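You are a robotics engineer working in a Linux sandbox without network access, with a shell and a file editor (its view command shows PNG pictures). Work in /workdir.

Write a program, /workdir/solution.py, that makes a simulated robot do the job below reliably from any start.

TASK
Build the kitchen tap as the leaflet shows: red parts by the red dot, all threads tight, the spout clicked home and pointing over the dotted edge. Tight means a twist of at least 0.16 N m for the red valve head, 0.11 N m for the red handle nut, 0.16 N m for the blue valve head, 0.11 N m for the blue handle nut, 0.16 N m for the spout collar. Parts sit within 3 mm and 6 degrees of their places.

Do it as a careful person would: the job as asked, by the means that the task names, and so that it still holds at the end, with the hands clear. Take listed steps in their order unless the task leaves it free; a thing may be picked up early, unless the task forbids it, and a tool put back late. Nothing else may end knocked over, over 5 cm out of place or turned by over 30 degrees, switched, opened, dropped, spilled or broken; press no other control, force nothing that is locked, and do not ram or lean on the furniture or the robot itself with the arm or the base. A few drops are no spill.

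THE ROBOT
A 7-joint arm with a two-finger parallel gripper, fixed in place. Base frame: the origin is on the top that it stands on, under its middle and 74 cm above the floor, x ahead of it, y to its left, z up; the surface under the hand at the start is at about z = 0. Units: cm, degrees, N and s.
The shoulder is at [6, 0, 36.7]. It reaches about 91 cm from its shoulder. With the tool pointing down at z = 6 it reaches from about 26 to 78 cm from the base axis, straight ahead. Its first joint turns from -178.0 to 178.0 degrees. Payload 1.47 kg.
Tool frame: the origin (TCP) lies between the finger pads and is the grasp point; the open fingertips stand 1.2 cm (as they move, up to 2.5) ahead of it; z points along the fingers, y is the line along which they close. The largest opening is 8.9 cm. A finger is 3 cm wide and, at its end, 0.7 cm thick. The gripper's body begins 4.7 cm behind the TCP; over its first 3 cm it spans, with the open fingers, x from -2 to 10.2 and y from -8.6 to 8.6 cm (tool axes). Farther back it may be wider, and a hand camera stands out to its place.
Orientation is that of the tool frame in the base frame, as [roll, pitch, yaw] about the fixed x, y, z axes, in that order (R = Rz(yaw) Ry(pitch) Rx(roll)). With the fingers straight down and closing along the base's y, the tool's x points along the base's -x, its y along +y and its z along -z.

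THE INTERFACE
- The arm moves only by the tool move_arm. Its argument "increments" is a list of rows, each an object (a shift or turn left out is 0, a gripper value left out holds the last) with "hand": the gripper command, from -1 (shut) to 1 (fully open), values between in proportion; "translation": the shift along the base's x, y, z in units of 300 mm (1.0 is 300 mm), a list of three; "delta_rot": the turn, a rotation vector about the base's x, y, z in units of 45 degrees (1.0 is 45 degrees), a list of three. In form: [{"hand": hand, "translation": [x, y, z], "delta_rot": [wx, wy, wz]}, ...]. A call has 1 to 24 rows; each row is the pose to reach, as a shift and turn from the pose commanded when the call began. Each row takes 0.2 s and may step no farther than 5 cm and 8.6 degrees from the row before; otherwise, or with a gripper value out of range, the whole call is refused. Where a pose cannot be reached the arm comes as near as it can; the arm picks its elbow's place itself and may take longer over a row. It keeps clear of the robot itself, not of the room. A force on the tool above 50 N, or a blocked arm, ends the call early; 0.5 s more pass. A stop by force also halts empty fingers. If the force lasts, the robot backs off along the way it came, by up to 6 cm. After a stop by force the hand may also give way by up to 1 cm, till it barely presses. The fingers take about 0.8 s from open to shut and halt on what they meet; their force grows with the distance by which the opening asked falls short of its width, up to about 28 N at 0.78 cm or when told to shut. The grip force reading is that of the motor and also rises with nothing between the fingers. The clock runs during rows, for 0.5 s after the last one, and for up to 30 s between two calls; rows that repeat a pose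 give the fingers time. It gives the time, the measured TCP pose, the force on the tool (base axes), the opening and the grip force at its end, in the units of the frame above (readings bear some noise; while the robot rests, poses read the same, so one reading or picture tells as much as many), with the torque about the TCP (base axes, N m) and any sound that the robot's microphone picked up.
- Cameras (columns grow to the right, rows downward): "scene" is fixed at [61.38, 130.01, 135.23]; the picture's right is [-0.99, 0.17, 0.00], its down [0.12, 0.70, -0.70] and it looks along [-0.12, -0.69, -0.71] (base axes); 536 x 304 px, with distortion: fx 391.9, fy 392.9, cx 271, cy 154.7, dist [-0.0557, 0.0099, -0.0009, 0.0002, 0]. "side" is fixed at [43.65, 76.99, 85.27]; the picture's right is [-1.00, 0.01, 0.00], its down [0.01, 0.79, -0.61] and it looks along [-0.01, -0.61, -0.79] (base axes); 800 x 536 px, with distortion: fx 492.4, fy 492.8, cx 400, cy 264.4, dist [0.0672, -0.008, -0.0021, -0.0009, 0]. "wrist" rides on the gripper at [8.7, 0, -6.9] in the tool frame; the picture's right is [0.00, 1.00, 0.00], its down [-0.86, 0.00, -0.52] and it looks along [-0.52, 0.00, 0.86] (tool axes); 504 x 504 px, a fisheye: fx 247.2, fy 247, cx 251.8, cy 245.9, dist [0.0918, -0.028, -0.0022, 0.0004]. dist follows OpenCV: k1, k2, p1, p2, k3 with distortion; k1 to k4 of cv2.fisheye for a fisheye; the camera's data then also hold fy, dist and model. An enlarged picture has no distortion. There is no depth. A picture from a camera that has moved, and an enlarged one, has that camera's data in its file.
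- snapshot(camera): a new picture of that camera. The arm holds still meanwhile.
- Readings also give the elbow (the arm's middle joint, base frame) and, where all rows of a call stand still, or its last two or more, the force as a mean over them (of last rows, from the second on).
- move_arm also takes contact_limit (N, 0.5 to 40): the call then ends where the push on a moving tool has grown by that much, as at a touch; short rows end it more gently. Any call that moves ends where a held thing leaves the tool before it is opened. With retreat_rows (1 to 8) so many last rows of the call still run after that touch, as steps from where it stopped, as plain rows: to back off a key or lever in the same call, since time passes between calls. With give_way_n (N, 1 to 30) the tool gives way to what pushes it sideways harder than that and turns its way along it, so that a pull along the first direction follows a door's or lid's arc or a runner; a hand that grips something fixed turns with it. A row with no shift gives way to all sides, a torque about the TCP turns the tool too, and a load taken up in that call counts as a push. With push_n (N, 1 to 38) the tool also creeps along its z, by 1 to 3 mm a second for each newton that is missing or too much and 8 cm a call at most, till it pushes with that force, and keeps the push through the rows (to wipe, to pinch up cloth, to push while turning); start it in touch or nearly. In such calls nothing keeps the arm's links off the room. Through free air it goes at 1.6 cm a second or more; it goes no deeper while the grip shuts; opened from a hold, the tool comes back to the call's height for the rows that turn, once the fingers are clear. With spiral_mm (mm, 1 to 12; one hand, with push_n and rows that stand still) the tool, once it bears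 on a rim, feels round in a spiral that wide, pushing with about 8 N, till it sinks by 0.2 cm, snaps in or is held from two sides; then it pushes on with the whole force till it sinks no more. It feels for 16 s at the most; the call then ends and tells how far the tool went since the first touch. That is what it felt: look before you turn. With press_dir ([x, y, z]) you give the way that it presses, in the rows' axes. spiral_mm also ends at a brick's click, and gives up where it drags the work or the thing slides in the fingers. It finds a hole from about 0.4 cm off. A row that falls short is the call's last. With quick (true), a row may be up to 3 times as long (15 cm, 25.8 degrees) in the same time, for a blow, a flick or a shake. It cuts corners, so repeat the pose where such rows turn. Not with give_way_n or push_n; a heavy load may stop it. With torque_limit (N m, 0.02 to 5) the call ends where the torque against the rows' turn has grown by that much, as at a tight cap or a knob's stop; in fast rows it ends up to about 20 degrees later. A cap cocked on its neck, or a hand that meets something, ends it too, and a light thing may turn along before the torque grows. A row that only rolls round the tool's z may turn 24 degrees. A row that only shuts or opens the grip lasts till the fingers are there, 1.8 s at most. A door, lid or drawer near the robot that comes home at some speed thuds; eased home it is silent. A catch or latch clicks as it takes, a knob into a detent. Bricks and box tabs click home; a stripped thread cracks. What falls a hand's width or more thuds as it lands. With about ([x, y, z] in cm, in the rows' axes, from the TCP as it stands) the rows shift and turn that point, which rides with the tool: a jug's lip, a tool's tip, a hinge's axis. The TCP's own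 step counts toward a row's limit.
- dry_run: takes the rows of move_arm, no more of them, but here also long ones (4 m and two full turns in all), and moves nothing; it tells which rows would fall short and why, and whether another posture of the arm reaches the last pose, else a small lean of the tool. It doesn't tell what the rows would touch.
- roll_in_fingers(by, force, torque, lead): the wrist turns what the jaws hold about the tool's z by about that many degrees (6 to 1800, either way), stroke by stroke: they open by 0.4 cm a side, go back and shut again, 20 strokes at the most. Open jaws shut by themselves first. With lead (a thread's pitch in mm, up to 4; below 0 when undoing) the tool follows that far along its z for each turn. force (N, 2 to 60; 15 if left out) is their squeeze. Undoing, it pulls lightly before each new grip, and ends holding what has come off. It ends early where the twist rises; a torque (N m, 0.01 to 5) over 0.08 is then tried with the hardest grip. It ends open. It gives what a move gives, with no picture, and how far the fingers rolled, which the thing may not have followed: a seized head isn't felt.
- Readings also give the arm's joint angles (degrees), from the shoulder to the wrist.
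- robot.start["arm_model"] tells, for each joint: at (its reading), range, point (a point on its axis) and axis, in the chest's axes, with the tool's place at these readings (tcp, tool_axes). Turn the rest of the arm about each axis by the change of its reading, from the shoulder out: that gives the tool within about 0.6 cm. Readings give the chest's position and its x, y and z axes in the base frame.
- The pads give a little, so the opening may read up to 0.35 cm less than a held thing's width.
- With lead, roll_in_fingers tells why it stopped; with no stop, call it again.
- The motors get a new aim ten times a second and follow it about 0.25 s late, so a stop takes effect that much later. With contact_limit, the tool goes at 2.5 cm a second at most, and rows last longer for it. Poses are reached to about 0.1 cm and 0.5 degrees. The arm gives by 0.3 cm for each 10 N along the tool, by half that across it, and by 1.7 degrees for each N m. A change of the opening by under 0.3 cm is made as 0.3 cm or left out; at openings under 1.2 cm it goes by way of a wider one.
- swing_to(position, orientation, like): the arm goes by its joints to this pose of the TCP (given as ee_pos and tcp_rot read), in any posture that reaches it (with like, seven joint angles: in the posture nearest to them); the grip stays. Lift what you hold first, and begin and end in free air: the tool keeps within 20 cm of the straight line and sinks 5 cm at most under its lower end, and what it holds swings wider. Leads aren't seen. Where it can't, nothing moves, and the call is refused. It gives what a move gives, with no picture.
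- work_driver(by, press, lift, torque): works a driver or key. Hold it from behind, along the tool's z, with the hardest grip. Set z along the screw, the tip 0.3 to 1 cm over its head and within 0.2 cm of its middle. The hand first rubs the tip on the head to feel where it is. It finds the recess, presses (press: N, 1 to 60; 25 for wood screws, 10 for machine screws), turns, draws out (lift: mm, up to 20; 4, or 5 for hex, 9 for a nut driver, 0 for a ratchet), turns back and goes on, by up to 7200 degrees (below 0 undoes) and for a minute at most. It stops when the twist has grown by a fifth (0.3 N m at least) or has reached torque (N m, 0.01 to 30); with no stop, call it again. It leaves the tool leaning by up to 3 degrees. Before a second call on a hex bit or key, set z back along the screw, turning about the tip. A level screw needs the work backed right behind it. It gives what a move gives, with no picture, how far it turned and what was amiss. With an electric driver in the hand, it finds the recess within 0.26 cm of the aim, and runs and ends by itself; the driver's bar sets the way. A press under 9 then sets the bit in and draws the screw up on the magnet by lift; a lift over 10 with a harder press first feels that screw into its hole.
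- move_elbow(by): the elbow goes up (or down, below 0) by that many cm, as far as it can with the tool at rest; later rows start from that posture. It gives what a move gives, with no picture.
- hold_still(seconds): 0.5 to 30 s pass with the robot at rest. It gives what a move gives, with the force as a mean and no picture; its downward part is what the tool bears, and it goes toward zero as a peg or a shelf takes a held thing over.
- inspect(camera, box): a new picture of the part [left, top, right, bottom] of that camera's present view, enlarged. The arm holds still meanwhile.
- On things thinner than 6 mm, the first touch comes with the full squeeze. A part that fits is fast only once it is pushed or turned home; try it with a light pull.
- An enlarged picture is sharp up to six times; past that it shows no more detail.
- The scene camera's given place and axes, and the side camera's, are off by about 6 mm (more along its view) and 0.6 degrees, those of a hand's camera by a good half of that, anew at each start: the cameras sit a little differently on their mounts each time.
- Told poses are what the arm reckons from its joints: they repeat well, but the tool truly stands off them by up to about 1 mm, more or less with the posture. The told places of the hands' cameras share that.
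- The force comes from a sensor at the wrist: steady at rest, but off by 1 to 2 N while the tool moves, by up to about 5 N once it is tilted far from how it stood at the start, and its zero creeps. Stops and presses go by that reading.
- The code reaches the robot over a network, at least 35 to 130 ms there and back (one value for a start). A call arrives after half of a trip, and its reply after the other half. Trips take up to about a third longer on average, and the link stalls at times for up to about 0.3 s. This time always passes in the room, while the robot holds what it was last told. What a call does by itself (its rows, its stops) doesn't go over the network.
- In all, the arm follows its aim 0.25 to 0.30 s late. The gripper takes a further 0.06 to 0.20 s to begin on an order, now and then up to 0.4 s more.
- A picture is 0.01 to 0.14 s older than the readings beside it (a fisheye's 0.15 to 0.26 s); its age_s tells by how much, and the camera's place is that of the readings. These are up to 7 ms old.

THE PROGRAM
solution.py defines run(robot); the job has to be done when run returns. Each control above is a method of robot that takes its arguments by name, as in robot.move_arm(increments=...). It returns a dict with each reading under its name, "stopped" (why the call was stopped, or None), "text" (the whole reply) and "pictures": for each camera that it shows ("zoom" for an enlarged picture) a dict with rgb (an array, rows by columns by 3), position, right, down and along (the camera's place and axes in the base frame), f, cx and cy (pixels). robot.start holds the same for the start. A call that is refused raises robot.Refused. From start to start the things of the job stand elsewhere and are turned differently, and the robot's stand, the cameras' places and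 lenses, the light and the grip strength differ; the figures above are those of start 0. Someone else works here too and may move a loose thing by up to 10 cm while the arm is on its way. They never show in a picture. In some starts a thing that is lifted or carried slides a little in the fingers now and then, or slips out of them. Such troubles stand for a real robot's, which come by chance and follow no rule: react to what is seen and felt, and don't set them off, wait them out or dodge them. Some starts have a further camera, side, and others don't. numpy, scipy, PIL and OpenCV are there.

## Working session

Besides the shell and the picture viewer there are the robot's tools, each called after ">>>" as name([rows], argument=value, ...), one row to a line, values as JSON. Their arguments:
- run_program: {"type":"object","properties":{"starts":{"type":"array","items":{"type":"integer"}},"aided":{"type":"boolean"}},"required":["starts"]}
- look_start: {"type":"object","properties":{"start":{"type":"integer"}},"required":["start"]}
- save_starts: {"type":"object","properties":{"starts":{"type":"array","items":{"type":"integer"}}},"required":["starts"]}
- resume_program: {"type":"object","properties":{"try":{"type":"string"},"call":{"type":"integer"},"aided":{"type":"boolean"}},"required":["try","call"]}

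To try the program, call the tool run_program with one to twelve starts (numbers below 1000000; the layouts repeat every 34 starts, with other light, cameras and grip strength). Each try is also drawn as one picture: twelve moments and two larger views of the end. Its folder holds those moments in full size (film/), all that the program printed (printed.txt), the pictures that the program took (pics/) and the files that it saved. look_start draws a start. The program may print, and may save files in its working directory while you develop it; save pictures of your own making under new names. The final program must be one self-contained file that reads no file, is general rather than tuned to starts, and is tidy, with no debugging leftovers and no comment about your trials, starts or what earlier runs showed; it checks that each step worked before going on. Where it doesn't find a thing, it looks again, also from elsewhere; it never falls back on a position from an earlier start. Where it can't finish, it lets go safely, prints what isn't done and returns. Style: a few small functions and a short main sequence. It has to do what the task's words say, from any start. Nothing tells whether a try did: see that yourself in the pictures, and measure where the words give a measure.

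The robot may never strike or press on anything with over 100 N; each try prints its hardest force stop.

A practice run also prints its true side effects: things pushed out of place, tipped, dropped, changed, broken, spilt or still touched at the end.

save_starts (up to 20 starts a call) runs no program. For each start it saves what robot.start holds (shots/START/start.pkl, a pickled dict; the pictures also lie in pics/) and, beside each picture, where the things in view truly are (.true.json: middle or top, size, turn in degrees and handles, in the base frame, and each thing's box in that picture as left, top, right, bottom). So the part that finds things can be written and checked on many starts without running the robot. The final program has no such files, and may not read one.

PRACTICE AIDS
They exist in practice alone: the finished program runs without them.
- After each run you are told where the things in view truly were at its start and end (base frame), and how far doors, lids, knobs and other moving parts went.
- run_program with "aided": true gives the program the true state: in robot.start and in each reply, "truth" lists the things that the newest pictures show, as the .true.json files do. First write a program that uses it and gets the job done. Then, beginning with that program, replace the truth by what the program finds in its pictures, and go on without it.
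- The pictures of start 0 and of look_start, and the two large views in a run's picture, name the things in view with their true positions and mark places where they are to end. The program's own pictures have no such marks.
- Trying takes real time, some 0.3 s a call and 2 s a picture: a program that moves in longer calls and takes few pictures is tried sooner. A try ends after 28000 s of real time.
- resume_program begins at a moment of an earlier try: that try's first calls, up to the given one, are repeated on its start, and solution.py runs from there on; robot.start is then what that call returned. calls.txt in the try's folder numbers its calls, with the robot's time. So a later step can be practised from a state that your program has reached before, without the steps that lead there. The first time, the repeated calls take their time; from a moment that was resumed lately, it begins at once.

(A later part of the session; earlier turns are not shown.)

```bash
cd /workdir && ls src && wc -l src/* && cat build.sh lg.sh skip.json limit.txt
```

```text
p1_geometry.py
p2_shapes.py
p3_vision.py
p4_finding.py
p5_arm.py
p6_looking.py
p7_planning.py
p8_handling.py
  137 src/p1_geometry.py
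  311 src/p2_shapes.py
  196 src/p3_vision.py
  358 src/p4_finding.py
  291 src/p5_arm.py
  165 src/p6_looking.py
  181 src/p7_planning.py
  391 src/p8_handling.py
 2030 total
#!/bin/sh
# build.sh: development build; build.sh final: without the debug lines
cd /workdir && cat src/p*.py > tap.py
if [ "$1" = final ]; then grep -v '#D$' tap.py > solution.py; else cp tap.py solution.py; fi
#!/bin/sh
# compact view of a log
grep -v "^      \|\[k \|^places" runs/$1/log.txt | sed -e 's/array(//g; s/\])/]/g; s/  */ /g; s/\[ /[/g; s/ \]/]/g; s/ ,/,/g; s/\b0\.\([0-9]\)/.\1/g; s/-0\.\([],  ]\)/0\1/g' -e "s/'//g" | cut -c1-${2:-200}
{"45": [0, 1, 2, 3, 4, 8, 9, 10, 11, 12, 13, 14, 15, 16, 17], "50": [0, 1, 2, 3, 4, 8, 9, 10, 11, 12, 13, 14, 15, 16, 17], "54": [0, 1, 2, 3, 4, 8, 9, 10, 11, 12, 13, 14, 15, 16, 17], "59": [0, 1, 2, 3, 4, 5, 6, 7, 9, 10, 11, 12, 13, 14, 16], "38": [0, 1, 2, 3, 4, 5, 6, 7, 9, 10, 11, 12, 13, 14, 16], "44": [0, 1, 2, 3, 4, 5, 6, 7, 9, 10, 11, 12, 13, 14, 16], "dry59": [15], "dry38": [15], "dry44": [15], "47": [2, 4, 6, 7, 8, 9, 10, 11, 12, 13, 14, 15, 16, 17], "drop47": [[0, 2.2], [1, 0.8], [3, 1.5], [5, 0.5]], "41": [0, 2, 3, 4, 5, 7, 10, 11, 12, 13, 14, 15, 16, 17], "drop41": [[1, 4], [6, 1.2], [8, 1], [9, 8]]}3000 10
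```

```bash
cd /workdir && cat src/p1* src/p2* src/p3*
```

```text
"""Builds the kitchen tap of the leaflet.

Lengths are in cm and angles in degrees. A pose is a 4 x 4 matrix in the base frame; a part's own
frame lies in its middle, with z along its axis, upward as it sits on the tap.
"""
import collections
import contextlib
import dataclasses
import functools
import itertools

import cv2
import numpy as np
from scipy.spatial.transform import Rotation
import sys; sys.path.insert(0, '/workdir'); from dbg import say, extra, keep, keep_views, state  #D

X, Y, Z = np.eye(3)
FLAT = X + Y
inverse = np.linalg.inv


class Trouble(Exception):
    """A step did not go as it should."""


class Lost(Trouble):
    """A step that there is no point in trying again."""


# ---------------------------------------------------------------- geometry

def norm(v):
    return np.sqrt(np.einsum("...i,...i", v, v))


def unit(v):
    return v / (norm(v)[..., None] + 1e-12)


def wrap(angle, period=360):
    return (angle + period / 2) % period - period / 2


def heading(v):
    return np.degrees(np.arctan2(v[..., 1], v[..., 0]))


def angle_between(a, b):
    return np.degrees(np.arccos(np.clip((unit(a) * unit(b)).sum(-1), -1, 1)))


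def shift(v):
    pose = np.tile(np.eye(4), np.shape(v)[:-1] + (1, 1))
    pose[..., :3, 3] = v
    return pose


def turn(axis, angle=1.0):
    vector = np.asarray(angle, float)[..., None] * axis
    pose = np.tile(np.eye(4), vector.shape[:-1] + (1, 1))
    matrices = Rotation.from_rotvec(vector.reshape(-1, 3), degrees=True).as_matrix()
    pose[..., :3, :3] = matrices.reshape(vector.shape[:-1] + (3, 3))
    return pose


def turn_between(start, end):
    """The rotation vector, in base axes, that leads from one pose to the other."""
    change = end[..., :3, :3] @ np.swapaxes(start[..., :3, :3], -1, -2)
    return Rotation.from_matrix(change).as_rotvec(degrees=True)


def place_of(pose):
    return pose[..., :3, 3]


def axis_of(pose):
    return pose[..., :3, 2]


def tilt_of(pose):
    return angle_between(axis_of(pose), Z)


def carry(pose, points):
    """Points given in the pose's frame, in the outer frame."""
    return points @ np.swapaxes(pose[..., :3, :3], -1, -2) + pose[..., None, :3, 3]


def local(pose, points):
    return (points - pose[:3, 3]) @ pose[:3, :3]


def turned(pose, vector):
    """The pose, turned in place by a rotation vector in base axes."""
    return shift(place_of(pose)) @ turn(vector) @ shift(-place_of(pose)) @ pose


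def aligned(pose, axis):
    """The pose, turned the shortest way till its z lies along the axis."""
    hinge = unit(np.cross(axis_of(pose), axis) + 1e-9 * X)
    return turned(pose, hinge * angle_between(axis_of(pose), axis))


def grid(*ranges):
    return np.stack(np.meshgrid(*ranges, indexing="ij"), -1).reshape(-1, len(ranges))


def disc(radius, step):
    line = np.arange(-round(radius / step), round(radius / step) + 1) * step
    points = grid(line, line, [0.0])
    return points[norm(points) <= radius + step / 2]


def box(pose, half, corner=0.0):
    """An obstacle; with corners rounded by its half width it is a cylinder."""
    return pose, np.array(half, float), corner


def cylinder(pose, radius, low, high):
    return box(pose @ shift(Z * (low + high) / 2), (radius, radius, (high - low) / 2), radius)


def distances(obstacles, points, within=3.0):
    """How far the points lie from the nearest obstacle; beyond the given range it may be infinite."""
    least = np.full(points.shape[:-1], np.inf)
    for pose, half, corner in obstacles:
        near = norm(points - place_of(pose)) < norm(half) + within
        beyond = abs(local(pose, points[near])) - half
        aside = np.maximum(norm(np.maximum(beyond[:, :2] + corner, 0)) - corner, 0)
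        least[near] = np.minimum(least[near], np.hypot(aside, np.maximum(beyond[:, 2], 0)))
    return least


def gaps(obstacles, poses, balls):
    """How far each ball (x, y, z, radius), riding on each pose, stays off the table and the obstacles."""
    points = carry(poses, balls[:, :3])
    return np.minimum(points[..., 2], distances(obstacles, points, balls[:, 3] + 3)) - balls[:, 3]


# ---------------------------------------------------------------- what the things look like

BRASS, RED, BLUE, PLAIN = range(4)
CELL = 0.02
RAY_STEPS = np.geomspace(0.08, 6, 24)[:, None]


class Shape:
    """Sharp edges, round walls whose outline depends on the view, and coloured spots."""

    def __init__(self, spacing=0.1, round_about_z=False):
        self.spacing, self.round_about_z = spacing, round_about_z
        self.edges, self.walls, self.spots = np.zeros((0, 7)), np.zeros((0, 10)), np.zeros((0, 7))
        self.solid, self.centres = None, np.zeros((1, 3))

    def add_line(self, corners, weight=1.0):
        for a, b in zip(np.array(corners[:-1], float), np.array(corners[1:], float)):
            count = int(norm(b - a) / self.spacing) + 1
            points = a + np.outer((np.arange(count) + 0.5) / count, b - a)
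            rest = np.tile([*unit(b - a), weight * norm(b - a) / count], (count, 1))
            self.edges = np.vstack([self.edges, np.hstack([points, rest])])

    def add_rim(self, pose, radius, weight=1.0):
        count = max(12, int(2 * np.pi * radius / self.spacing))
        ring = turn(Z, np.arange(count) * 360 / count)
        weights = np.full((count, 1), weight * 2 * np.pi * radius / count)
        rows = [carry(pose, ring[:, :3, 0] * radius), ring[:, :3, 1] @ pose[:3, :3].T, weights]
        self.edges = np.vstack([self.edges, np.hstack(rows)])

    def add_wall(self, pose, profile, weight=1.0):
        """Profile rows are radius, height and, if the stretch from there on is fainter, its weight."""
        for a, b in zip(profile[:-1], profile[1:]):
            step = np.subtract(b[:2], a[:2])
            count = int(norm(step) / self.spacing) + 1
            share = weight * (a[2] if len(a) > 2 else 1) * norm(step) / count
            for k in range(count if step[1] > 0 else 0):
                radius, height = a[:2] + step * (k + 0.5) / count
                centre = place_of(pose) + axis_of(pose) * height
                row = [*centre, *axis_of(pose), radius, *unit(step)[::-1] * [1, -1], share]
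                self.walls = np.vstack([self.walls, row])

    def add_spots(self, pose, radius, slope, colour):
        """A ring of spots whose surface faces outward (slope 0), up (90) or down (-90)."""
        ring = turn(Z, np.arange(0, 360, 30))[:, :3, 0]
        normals = ring * np.cos(np.radians(slope)) + Z * np.sin(np.radians(slope))
        rows = [carry(pose, ring * radius), normals @ pose[:3, :3].T, np.full((12, 1), colour)]
        self.spots = np.vstack([self.spots, np.hstack(rows)])

    def set_solid(self, profile):
        """The turned body, one about each of the centres, that hides what lies behind it."""
        solid = np.zeros((1000, 200), np.uint8)
        cv2.fillPoly(solid, [np.int32([[p[0] / CELL, p[1] / CELL + 500] for p in profile])], 1)
        self.solid = cv2.erode(solid, np.ones((5, 5))) > 0

    def hidden(self, points, rays):
        if self.solid is None:
            return np.zeros(len(points), bool)
        nearest = self.centres[norm(points[:, None] - self.centres).argmin(1)]
        along = (points - nearest)[:, None] + rays[:, None] * RAY_STEPS
        rows = np.clip(along[..., 2] / CELL + 500, 0, 999).astype(int)
        columns = np.clip(norm(along[..., :2]) / CELL, 0, 199).astype(int)
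        return self.solid[rows, columns].any(1)

    def outline(self, eye):
        """The edges seen from the eye: their points, the directions across them, their weights."""
        centre, axis, (radius, outward, upward, share) = *np.split(self.walls[:, :6], 2, 1), self.walls[:, 6:].T
        height = ((eye - centre) * axis).sum(1)
        facing = eye - centre - axis * height[:, None]
        cosine = (radius - upward * height / outward) / (norm(facing) + 1e-9)
        rows = [self.edges]
        for side in (-1, 1):
            sine = side * np.sqrt(np.clip(1 - cosine ** 2, 0, 1))
            out = unit(facing) * cosine[:, None] + np.cross(axis, unit(facing)) * sine[:, None]
            points, normals = centre + out * radius[:, None], out * outward[:, None] + axis * upward[:, None]
            tangents = np.cross(normals, unit(eye - points))
            rising = abs((tangents * (axis * outward[:, None] - out * upward[:, None])).sum(1))
            weights = share * np.where(self.round_about_z, rising, np.maximum(rising, 0.7))
            rows.append(np.column_stack([points, tangents, weights])[abs(cosine) < 1])
        points, tangents, weights = np.split(np.vstack(rows), [3, 6], 1)
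        rays = unit(eye - points)
        across = np.cross(tangents, rays)
        seen = ~self.hidden(points, rays)
        return points[seen], unit(across)[seen], (weights[:, 0] * norm(across))[seen]

    def visible_spots(self, eye):
        rays = unit(eye - self.spots[:, :3])
        seen = ((rays * self.spots[:, 3:6]).sum(1) > 0.3) & ~self.hidden(self.spots[:, :3], rays)
        return self.spots[seen, :3], self.spots[seen, 6].astype(int)


def turned_shape(profile, rims, spots, wall=1.0):
    """A part made on a lathe. Heights count from its foot; rims are (radius, height, weight)."""
    shape = Shape(round_about_z=True)
    shape.foot = -max(p[1] for p in profile) / 2
    shape.profile = [(p[0], p[1] + shape.foot, *p[2:]) for p in profile]
    shape.add_wall(np.eye(4), shape.profile, wall)
    shape.set_solid(shape.profile)
    for radius, height, weight in rims:
        shape.add_rim(shift(Z * (height + shape.foot)), radius, weight)
    for radius, height, slope, colour in spots:
        shape.add_spots(shift(Z * (height + shape.foot)), radius, slope, colour)
    return shape


def head_shape(colour):
    return turned_shape(
        [(0, 1), (1.24, 1), (1.24, 0), (1.6, 0), (1.6, 1), (1.45, 1, 0), (1.45, 2.7), (1.1, 2.7), (1.1, 3.4),
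         (0.94, 3.6), (0.6, 3.6), (0.6, 4.1), (0.45, 4.1), (0.45, 5.7), (0.29, 5.7), (0.29, 6.52), (0.2, 6.6), (0, 6.6)],
        [(1.25, 0, 1), (1.59, 0.02, 1), (1.59, 0.99, 0.5), (1.1, 2.7, 0.7), (1.1, 3.4, 0.5), (0.94, 3.6, 0.5),
         (0.6, 3.6, 0.7), (0.59, 4.06, 0.5), (0.44, 5.66, 0.7), (0.21, 6.6, 1)],
        [(1.6, 0.5, 0, BRASS), (1.45, 1.8, 0, BRASS), (1.3, 2.7, 90, BRASS), (0.45, 4.9, 0, BRASS),
         (1.42, 0, -90, BRASS), (1.1, 3.0, 0, colour), (1.1, 3.2, 0, colour), (0.8, 3.6, 90, colour)])


def nut_shape(colour):
    return turned_shape(
        [(0, 1), (0.3, 1), (0.3, 0), (1.12, 0, 0.5), (1.12, 1), (1.04, 1.05), (1.04, 1.3), (0.8, 1.46),
         (0.4, 1.57), (0, 1.6)],
        [(0.32, 0, 1), (1.12, 0, 0.7), (1.06, 1.05, 0.7), (1.04, 1.3, 1)],
        [(0.8, 1.46, 60, colour), (0.5, 1.55, 75, colour), (1.04, 1.2, 0, colour), (0.7, 0, -90, PLAIN)])


def handle_shape():
    shape = turned_shape([(0.5, 0), (1.05, 0, 0.3), (1.05, 1.55), (1, 1.6), (0.5, 1.6)],
                         [(0.5, 1.6, 2), (1.04, 1.58, 1), (0.5, 0, 1), (1.02, 0.03, 0.3)], [(0.8, 1.6, 90, PLAIN)])
    shape.round_about_z = False
    ball = [(0.52 * np.sin(a), 2.3 - 0.52 * np.cos(a)) for a in np.linspace(0.7, 3.1, 14)]
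    for spin in range(0, 360, 90):
        shape.add_wall(turn(Z, spin) @ shift(Z * 0.15) @ turn(Y, 90), [(0.33, 1.1)] + ball, 0.6)
    return shape


def spout_bend(angle):
    """The place on the spout's bow at this angle from the stem, with z along the tube."""
    return shift(X * 5) @ turn(Y, angle) @ shift(X * -5)


def spout_shape(stem_only):
    """The spout's frame lies where its stem begins to bend, with x towards the outlet."""
    shape = Shape(0.25, stem_only)
    shape.foot = -13.5
    shape.add_wall(np.eye(4), [(0.85, -9.7), (0.85, 0)])
    if stem_only:
        return shape
    for angle in np.arange(3.75, 180, 7.5):
        shape.add_wall(spout_bend(angle), [(0.85, -0.33), (0.85, 0.33)])
    shape.add_wall(shift(X * 10), [(1.03, -2.4), (1.03, -0.6)])
    for height in (-2.4, -0.6):
        shape.add_rim(shift([10, 0, height]), 1.03, 0.4)
    return shape


SEALS = (-12.9, -12.3)
SOCKET_PITCH, DECK, SHOULDER, MOUTH = 9.0, 4.5, 7.1, 8.2
BOARD = np.array([13, 12, 1.2])
LEAFLET_LEAN = turn(X, 29)
DOT = np.array([9.1, 5.08, DECK])


def rectangle(half_x, half_y, corner=0.0):
    """A rectangle without its rounded corners."""
    shape = Shape(0.3)
    for side in (-1, 1):
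        shape.add_line([(corner - half_x, side * half_y, 0), (half_x - corner, side * half_y, 0)])
        shape.add_line([(side * half_x, corner - half_y, 0), (side * half_x, half_y - corner, 0)])
    return shape


def leaflet_shape():
    shape = Shape(0.5)
    shape.add_line(carry(LEAFLET_LEAN, np.array([(-21, 0, 30), (-21, 0, 0), (21, 0, 0), (21, 0, 30)])))
    return shape


def tap_shape(with_sockets):
    """The body, with x from the blue to the red socket and y towards the dots; z counts from the table."""
    shape = Shape() if with_sockets else rectangle(13.5, 6, 0.8)
    shape.edges[:, :3] += [0, 1.14, DECK - 0.12]
    shape.centres = np.outer([-1, 0, 1], X * SOCKET_PITCH)
    profile = [(0, DECK), (1.5, DECK), (1.5, 7), (1.4, SHOULDER), (1.18, SHOULDER), (1.18, 8.1), (1.1, MOUTH),
               (0.935, MOUTH), (0.935, 5), (0, 5)]
    shape.set_solid(profile)
    for centre in shape.centres if with_sockets else ():
        shape.add_wall(shift(centre), profile[1:3])
        for radius, height, weight in [(0.935, MOUTH, 2), (1.5, 7, 0.5), (1.5, DECK, 0.7)]:
            shape.add_rim(shift(centre + Z * height), radius, weight)
    for side, colour in ((-1, BLUE), (1, RED)):
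        shape.add_rim(shift(DOT * [side, 1, 1]), 0.75, 1 if with_sockets else 3)
    return shape


SHAPES = {
    "rosette": turned_shape(
        [(1.56, 0), (2.8, 0), (2.8, 0.83), (2.5, 1), (2, 1.1), (1.56, 1.11)],
        [(1.56, 1.11, 1.5), (2.8, 0.83, 1), (1.56, 0, 1), (2.8, 0, 0.3)], [(2.1, 1.1, 90, PLAIN)], 0.4),
    "plunger": turned_shape(
        [(0, 0), (0.86, 0), (0.86, 0.86), (0.3, 0.86), (0.3, 3.68), (0.2, 3.8), (0, 3.8)],
        [(0.86, 0.04, 0.6), (0.86, 0.48, 0.5), (0.86, 0.86, 1), (0.3, 3.68, 1), (0.2, 3.8, 0.5)],
        [(0.6, 0.86, 90, BRASS), (0.3, 2, 0, BRASS), (0.3, 3, 0, BRASS)]),
    "gasket": turned_shape(
        [(1.23, 0), (1.5, 0), (1.5, 0.3), (1.23, 0.3)],
        [(1.23, 0.27, 1), (1.23, 0.03, 1), (1.5, 0.03, 1), (1.5, 0.27, 1)], [(1.37, 0.3, 90, RED)]),
    "red head": head_shape(RED),
    "blue head": head_shape(BLUE),
    "collar": turned_shape(
        [(1.24, 0), (1.8, 0), (1.8, 1.14), (1.34, 1.88), (1, 1.88), (0.93, 1), (1.24, 1)],
        [(1, 1.88, 1.5), (1.34, 1.88, 1.5), (1.8, 1.14, 0.7), (1.8, 0, 0.5), (1.24, 0, 1), (0.95, 1, 0.5)],
        [(1.17, 1.88, 90, PLAIN), (1.8, 0.6, 0, PLAIN), (1.5, 0, -90, PLAIN)], 0.4),
    "shroud": turned_shape(
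        [(1.85, 0), (2.14, 0), (2.04, 3), (1.98, 3.9), (1.87, 4.45), (1.7, 4.9), (1.34, 5.5), (0.7, 5.5), (0.7, 5),
         (1.2, 5), (1.7, 3)],
        [(1.34, 5.5, 1.5), (0.7, 5.5, 1.5), (2.14, 0, 0.5), (1.9, 0, 1)],
        [(1, 5.5, 90, PLAIN), (2.1, 2, 0, PLAIN)], 0.5),
    "handle": handle_shape(),
    "red nut": nut_shape(RED),
    "blue nut": nut_shape(BLUE),
    "spout": spout_shape(False),
    "stem": spout_shape(True),
    "board": rectangle(*BOARD[:2], 1.5),
    "leaflet": leaflet_shape(),
    "deck": tap_shape(False),
    "sockets": tap_shape(True),
}



# ---------------------------------------------------------------- how the parts go together

@dataclasses.dataclass
class Kind:
    """Heights on the tap are those of the part's foot, counted from the table."""
    bulk: list  # cylinders round the part: radius, from and to which height
    tilts: tuple  # at which tilts it may come to rest
    width: float  # between the fingers
    grips: list  # height on the part, and depth between the fingers
    entry: float  # where it first meets the tap
    caught: float  # from where on it may be let go
    seat: float  # where it ends
    probe: tuple  # the opening at which the fingertips land on it, and at which height on it
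    twist: float = 0  # N m to which it is screwed down
    lead: float = 0  # mm by which its thread sinks in a turn
    pinch: float = 0  # the opening asked to hold it


HEAD = Kind([(1.6, 0, 2.7), (1.1, 2.7, 3.6), (0.55, 3.6, 6.6)], (0, 92, 106), 3.2, [(1.85, 0.7)],
            9.7, 8.4, 7.4, (0, 6.6), 0.22, 2)
NUT = Kind([(1.13, 0, 1.6)], (0, 38, 90, 180), 2.26, [(0.7, 0.45)], 14, 13.9, 13.1, (0, 1.6), 0.15, 1)
KINDS = {
    "rosette": Kind([(2.8, 0, 1.1)], (0, 12, 22, 180), 5.6, [(0.65, 0.55)], MOUTH, 6.7, 4.7, (4, 1.1)),
    "plunger": Kind([(0.86, 0, 0.86), (0.3, 0.86, 3.8)], (0, 95), 0.6, [(3.4, 0.7)], MOUTH, 7, 5.9, (0, 3.8)),
    "gasket": Kind([(1.5, 0, 0.3)], (0, 20), 3, [(0.1, 0.25)], MOUTH, 7.52, 7.15, (2.7, 0.3), pinch=2.6),
    "collar": Kind([(1.8, 0, 1.88)], (0, 25, 90, 180), 3.6, [(0.7, 0.5)], MOUTH, 8.4, 7.4, (0, 1.88), 0.22, 2),
    "blue head": HEAD,
    "red head": HEAD,
    "shroud": Kind([(2.14, 0, 5.5)], (0, 20, 92, 180), 4.2, [(2.8, 0.8)], 14, 7.6, 5.85, (1.5, 5.5)),
    "handle": Kind([(2.8, 0.4, 1.6)], (0, 180), 4.4, [(0.95, 0.7)], 14, 12.6, 11.5, (1.3, 1.6)),
    "blue nut": NUT,
    "red nut": NUT,
    "spout": Kind([(0.85, 0, 13.5)], (0,), 1.7, [(11.5, 0.8)], 9.3, 8.5, 5.85, (0, 19.3)),
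}
SPOUT_IN_BLOCK = dataclasses.replace(KINDS["spout"], entry=4.7, caught=3.5, seat=1.2)
BLUE_SIDE, MIDDLE, RED_SIDE = -1, 0, 1
SIDES = {BLUE_SIDE: "by the blue dot", MIDDLE: "in the middle", RED_SIDE: "by the red dot"}
LEAFLET = [
    ("rosette", BLUE_SIDE), ("rosette", MIDDLE), ("rosette", RED_SIDE),
    ("plunger", BLUE_SIDE), ("plunger", RED_SIDE),
    ("gasket", BLUE_SIDE), ("gasket", MIDDLE), ("gasket", RED_SIDE),
    ("collar", MIDDLE), ("blue head", BLUE_SIDE), ("red head", RED_SIDE),
    ("shroud", BLUE_SIDE), ("shroud", RED_SIDE),
    ("handle", BLUE_SIDE), ("handle", RED_SIDE),
    ("blue nut", BLUE_SIDE), ("red nut", RED_SIDE),
    ("spout", MIDDLE),
]


@dataclasses.dataclass(eq=False)
class Thing:
    name: str
    pose: np.ndarray
    score: float = 1.0
    failures: int = 0

    @property
    def kind(self):
        return KINDS[self.name]

    def obstacles(self):
        if self.name == "handle":
            return [box(self.pose @ turn(Z, 45), (2.15, 2.15, 0.8), 0.5)]
        foot = self.pose @ shift(Z * SHAPES[self.name].foot)
        bends = np.arange(15, 200, 30) if self.name == "spout" else ()
        return ([cylinder(foot, *piece) for piece in self.kind.bulk]
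                + [cylinder(self.pose @ spout_bend(angle), 0.9, -1.4, 1.4) for angle in bends])

    def balls(self):
        """Balls along the axes of its obstacles."""
        return np.array([[*carry(pose, Z[None] * height)[0], half[0]] for pose, half, _ in self.obstacles()
                         for height in np.linspace(-1, 1, int(half[2]) + 2) * max(half[2] - half[0], 0)])

    def hull(self):
        """Small balls all over its obstacles."""
        ring = turn(Z, np.arange(0, 360, 45))[:, :3, 0]
        points = np.vstack([carry(pose, ring * half[0] + Z * height) for pose, half, _ in self.obstacles()
                            for height in np.linspace(-1, 1, int(half[2] / 1.5) + 2) * half[2]])
        return np.column_stack([points, np.full(len(points), 0.2)])


def obstacles_of(things):
    return [obstacle for thing in things for obstacle in thing.obstacles()]


# ---------------------------------------------------------------- seeing

BINS = 8
FAINT = 0.04


class View:
    """An enlarged wrist picture, with what the matching needs of it."""

    def __init__(self, picture, distance, mount, hand=()):
        self.told = shift(picture["position"])
        self.told[:3, :3] = np.array([picture["right"], picture["down"], picture["along"]]).T
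        self.pose, self.rgb = self.told @ mount, picture["rgb"]
        self.f, self.centre = picture["f"], np.array([picture["cx"], picture["cy"]])
        self.pixel, self.clear = distance / self.f, np.ones(self.rgb.shape[:2], np.uint8)
        for *centre, radius in hand:
            ring = carry(aligned(shift(centre), self.eye - centre) @ turn(Z, np.arange(0, 360, 30)), X[None] * radius)[:, 0]
            if local(self.pose, ring)[:, 2].min() > 1:
                cv2.fillConvexPoly(self.clear, np.int32(self.project(ring)), 0)

    @property
    def eye(self):
        return place_of(self.pose)

    def project(self, points):
        seen = local(self.pose, points)
        return seen[..., :2] / np.maximum(seen[..., 2:], 1e-3) * self.f + self.centre

    def shows(self, points, margin=2):
        """Which of the points lie in the picture, and not behind the hand."""
        pixels = self.project(points)
        inside = np.clip(pixels, margin, np.array(self.rgb.shape[1::-1]) - 1 - margin)
        return (inside == pixels).all(-1) & (self.clear[inside[..., 1].astype(int), inside[..., 0].astype(int)] > 0)

    def logs(self, zoom=1.0):
        small = cv2.resize(self.rgb, None, fx=zoom, fy=zoom, interpolation=cv2.INTER_AREA)
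        return np.log(blur(np.float32(small), 0.7 if self.pixel / zoom > 0.04 else 1.2) + 8)

    def packed_logs(self):
        return np.int16(self.logs() * 4096)

    def sample(self, points):
        pixels = np.float32(self.project(points))
        return cv2.remap(self.packed_logs, pixels, None, cv2.INTER_LINEAR, borderMode=cv2.BORDER_REPLICATE) / 4096

    def coarse(self):
        """The zoom of a coarse copy, and its maps: edges by direction, then the colours."""
        zoom = min(1.0, self.pixel / 0.07)
        logs = self.logs(zoom)
        down, right = np.gradient(logs, axis=(0, 1))
        slopes = [norm(right * np.cos(a) + down * np.sin(a)) for a in np.arange(BINS) * np.float32(np.pi / BINS)]
        maps = [saturate(slopes[k] - slopes[k - BINS // 2]) for k in range(BINS)]
        maps = [blur(cv2.dilate(m, np.ones((2, 2)), anchor=(0, 0)) + cv2.dilate(m, np.ones((2, 2))), 0.7) / 2
                for m in maps] + colours(logs)
        return zoom, np.uint8(np.array(maps) * 255)


def blur(image, width):
    return cv2.GaussianBlur(image, (0, 0), width)


def saturate(slope):
    slope = np.maximum(slope, 0)
    return slope / (slope + FAINT)


def colours(logs):
    """How much each pixel is brass (which may glare), red, blue or none of them."""
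    warm, yellow = logs[..., 0] - logs[..., 1], logs[..., 1] - logs[..., 2]
    brass, red, blue, glare = (np.clip(share, 0, 1) for share in (
        (yellow - 0.5 * warm - 0.33) / 0.2, (warm - 0.8 * yellow - 0.17) / 0.15, (-warm - yellow - 0.25) / 0.3,
        (logs[..., 1] - 5.3) / 0.15))
    return [np.maximum(brass, 0.8 * glare), red, blue, 1 - np.maximum(np.maximum(brass / 2, red), blue)]


def edges_in(view, shape, pose, span):
    """For the shape's outline at this pose: how far off the picture's edges lie, and how clear they are."""
    points, across, weights = shape.outline(local(pose, view.eye))
    points, across = carry(pose, points), across @ pose[:3, :3].T
    shown = view.shows(points, 4)
    points, across, weights = points[shown], across[shown], weights[shown]
    if len(points) == 0:
        return points, across, weights, weights, weights
    count = int(span / view.pixel) + 2
    steps = np.arange(-count, count + 1) * view.pixel
    lines = points[:, None] + across[:, None] * steps[:, None]
    along = np.cross(across, unit(view.eye - points))[:, None] * view.pixel
    before, after = view.sample(lines - along), view.sample(lines + along)
    slope = norm(np.gradient(before + after, axis=1)) / 2
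    clear = saturate(slope - norm(after - before) / 2)
    peak = (slope >= np.roll(slope, 1, 1)) & (slope >= np.roll(slope, -1, 1))
    best = (peak * clear * np.exp(-(steps / (span + view.pixel)) ** 2))[:, 1:-1].argmax(1) + 1
    rows = np.arange(len(best))
    low, top, high = slope[rows, best - 1], slope[rows, best], slope[rows, best + 1]
    offsets = steps[best] + view.pixel * np.clip((high - low) / (2 * (2 * top - low - high) + 1e-9), -1, 1)
    return points, across, weights, offsets, clear[rows, best] * peak[rows, best]


def fit(shape, pose, views, spans=(0.2, 0.12, 0.08, 0.05), slack=(2, 2, 2, 30, 30, 30), calibrate=False):
    """Moves the pose, by about its slack at most, till the outline lies on the pictures' edges.

    Gives the pose and how well it fits, from 0 to 1. To calibrate, the camera's mount is moved as well.
    """
    slack = np.array([*slack, *np.array([0.3, 0.3, 0.3, 0.4, 0.4, 0.4]) * (1 if calibrate else 1e-6)])
    stiffness, moved = np.diag((0.02 / slack) ** 2), np.zeros(12)
    for span in spans:
        rows = []
        for view in views:
            points, across, weights, offsets, clear = edges_in(view, shape, pose, span)
            swing, sway = (np.radians(np.cross(points - c, across)) for c in (place_of(pose), view.eye))
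            axes, noise = view.pose[:3, :3], np.hypot(span / 3, view.pixel / 2)
            rows.append(np.column_stack([across, swing, -across @ axes, -sway @ axes, offsets,
                                         weights * clear * (0.02 / noise) ** 2 * 10, np.full(len(clear), noise)]))
        rows = np.vstack(rows)
        effect, (offsets, weights, noise), step = rows[:, :12], rows[:, 12:].T, np.zeros(12)
        for _ in range(5):
            trust = effect.T * weights / (1 + ((offsets - effect @ step) / noise) ** 2)
            step = np.linalg.solve(trust @ effect + stiffness, trust @ offsets - stiffness @ moved)
        pose, moved = shift(step[:3]) @ turned(pose, step[3:6]), moved + step
        for view in views if calibrate else ():
            view.pose = view.pose @ shift(step[6:9]) @ turn(step[9:])
    return pose, mean_of_best([agreement(view, shape, pose) for view in views])


def agreement(view, shape, pose):
    """How well one picture bears out the shape at this pose: its edges in all directions, and its colours."""
    _, across, weights, offsets, clear = edges_in(view, shape, pose, 0.03)
    if weights.sum() < 1:
        return np.nan
    matched = weights * clear * np.exp(-(offsets / np.hypot(0.05, view.pixel)) ** 2)
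    across = unit(across @ view.pose[:3, :2])
    wanted = (across.T * weights) @ across + np.eye(2) * weights.sum() / 100
    edges = np.linalg.eigvals(np.linalg.solve(wanted, (across.T * matched) @ across)).real.min()
    spots, colour = shape.visible_spots(local(pose, view.eye))
    shown = view.shows(carry(pose, spots))
    if not shown.any():
        return edges
    shares = np.array(colours(view.sample(carry(pose, spots[shown])[None])[0]))
    return edges * (0.3 + 0.7 * min(shares[c, colour[shown] == c].mean() for c in set(colour[shown])))


def mean_of_best(scores):
    """The mean over the better views: in some of them something may be in the way."""
    scores = sorted((score for score in scores if not np.isnan(score)), reverse=True)
    return float(np.mean(scores[:np.clip(len(scores) - 1, 2, 3)])) if scores else 0.0


@functools.lru_cache(maxsize=4000)
def template(shape, polar, azimuth):
    """Twice twenty points of the outline, for two directions, and twelve coloured spots, as seen from this direction."""
    eye = axis_of(turn(Z, azimuth) @ turn(Y, max(polar, 2))) * 40
    points, across, weights = shape.outline(eye)
    sideways = (across @ turn(Z, azimuth)[:3, 1]) ** 2
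    chosen = np.hstack([np.searchsorted(np.cumsum(share), (np.arange(20) + 0.5) / 20 * share.sum())
                        for share in (weights * (0.02 + sideways), weights * (1.02 - sideways))])
    spots, colour = shape.visible_spots(eye)
    if len(spots) == 0:
        spots, colour = np.zeros((1, 3)), np.array([PLAIN])
    picked = np.linspace(0, len(spots) - 1, 12).round().astype(int)
    return np.vstack([points[chosen], spots[picked]]), across[chosen], colour[picked]


def coarse_scores(view, shape, poses, offsets):
    """How well each pose, shifted by each offset, lies on the picture's edges and colours."""
    toward = unit(np.einsum("nij,ni->nj", poses[:, :3, :3], view.eye - place_of(poses)))
    azimuth = heading(toward)
    if shape.round_about_z:
        poses, azimuth = poses @ turn(Z, azimuth), azimuth * 0
    keys = zip(np.round(angle_between(toward, Z) / 4) * 4, np.round(azimuth / 15) * 15)
    points, across, colour = (np.array(column) for column in zip(*(template(shape, *key) for key in keys)))
    points = carry(poses, points)
    pixels = view.project(points)
    across = view.project(points[:, :40] + 0.01 * across @ np.swapaxes(poses[:, :3, :3], 1, 2)) - pixels[:, :40]
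    layer = np.hstack([np.round(heading(across) / 180 * BINS).astype(int) % BINS, BINS + colour])
    zoom, maps = view.coarse
    middle = points.mean((0, 1))
    strides = [1, maps.shape[2]]
    slides = np.int32(np.round((view.project(middle + offsets) - view.project(middle)) * zoom) @ strides)
    cells = np.clip(np.round((pixels + 0.5) * zoom - 0.5), 0, np.array(maps.shape[:0:-1]) - 1) @ strides
    values = maps.take(np.int32(layer * maps[0].size + cells)[..., None] + slides, mode="clip")
    upright, level, tint = (part.sum(1, np.uint16) / (255 * part.shape[1]) for part in np.split(values, [20, 40], 1))
    return np.minimum(upright, level) * (0.3 + 0.7 * tint)


def search(shape, poses, offsets, views, count=3):
    """The few best of the poses, each at its best offset, with their coarse scores."""
    found = []
    for portion in np.array_split(poses, len(poses) // 300 + 1):
        scores = np.sort([coarse_scores(view, shape, portion, offsets) for view in views], 0)
        scores = scores[int(len(views) > 2):].mean(0)
        found += zip(shift(offsets[scores.argmax(1)]) @ portion, scores.max(1))
    return sorted(found, key=lambda result: -result[1])[:count]
```

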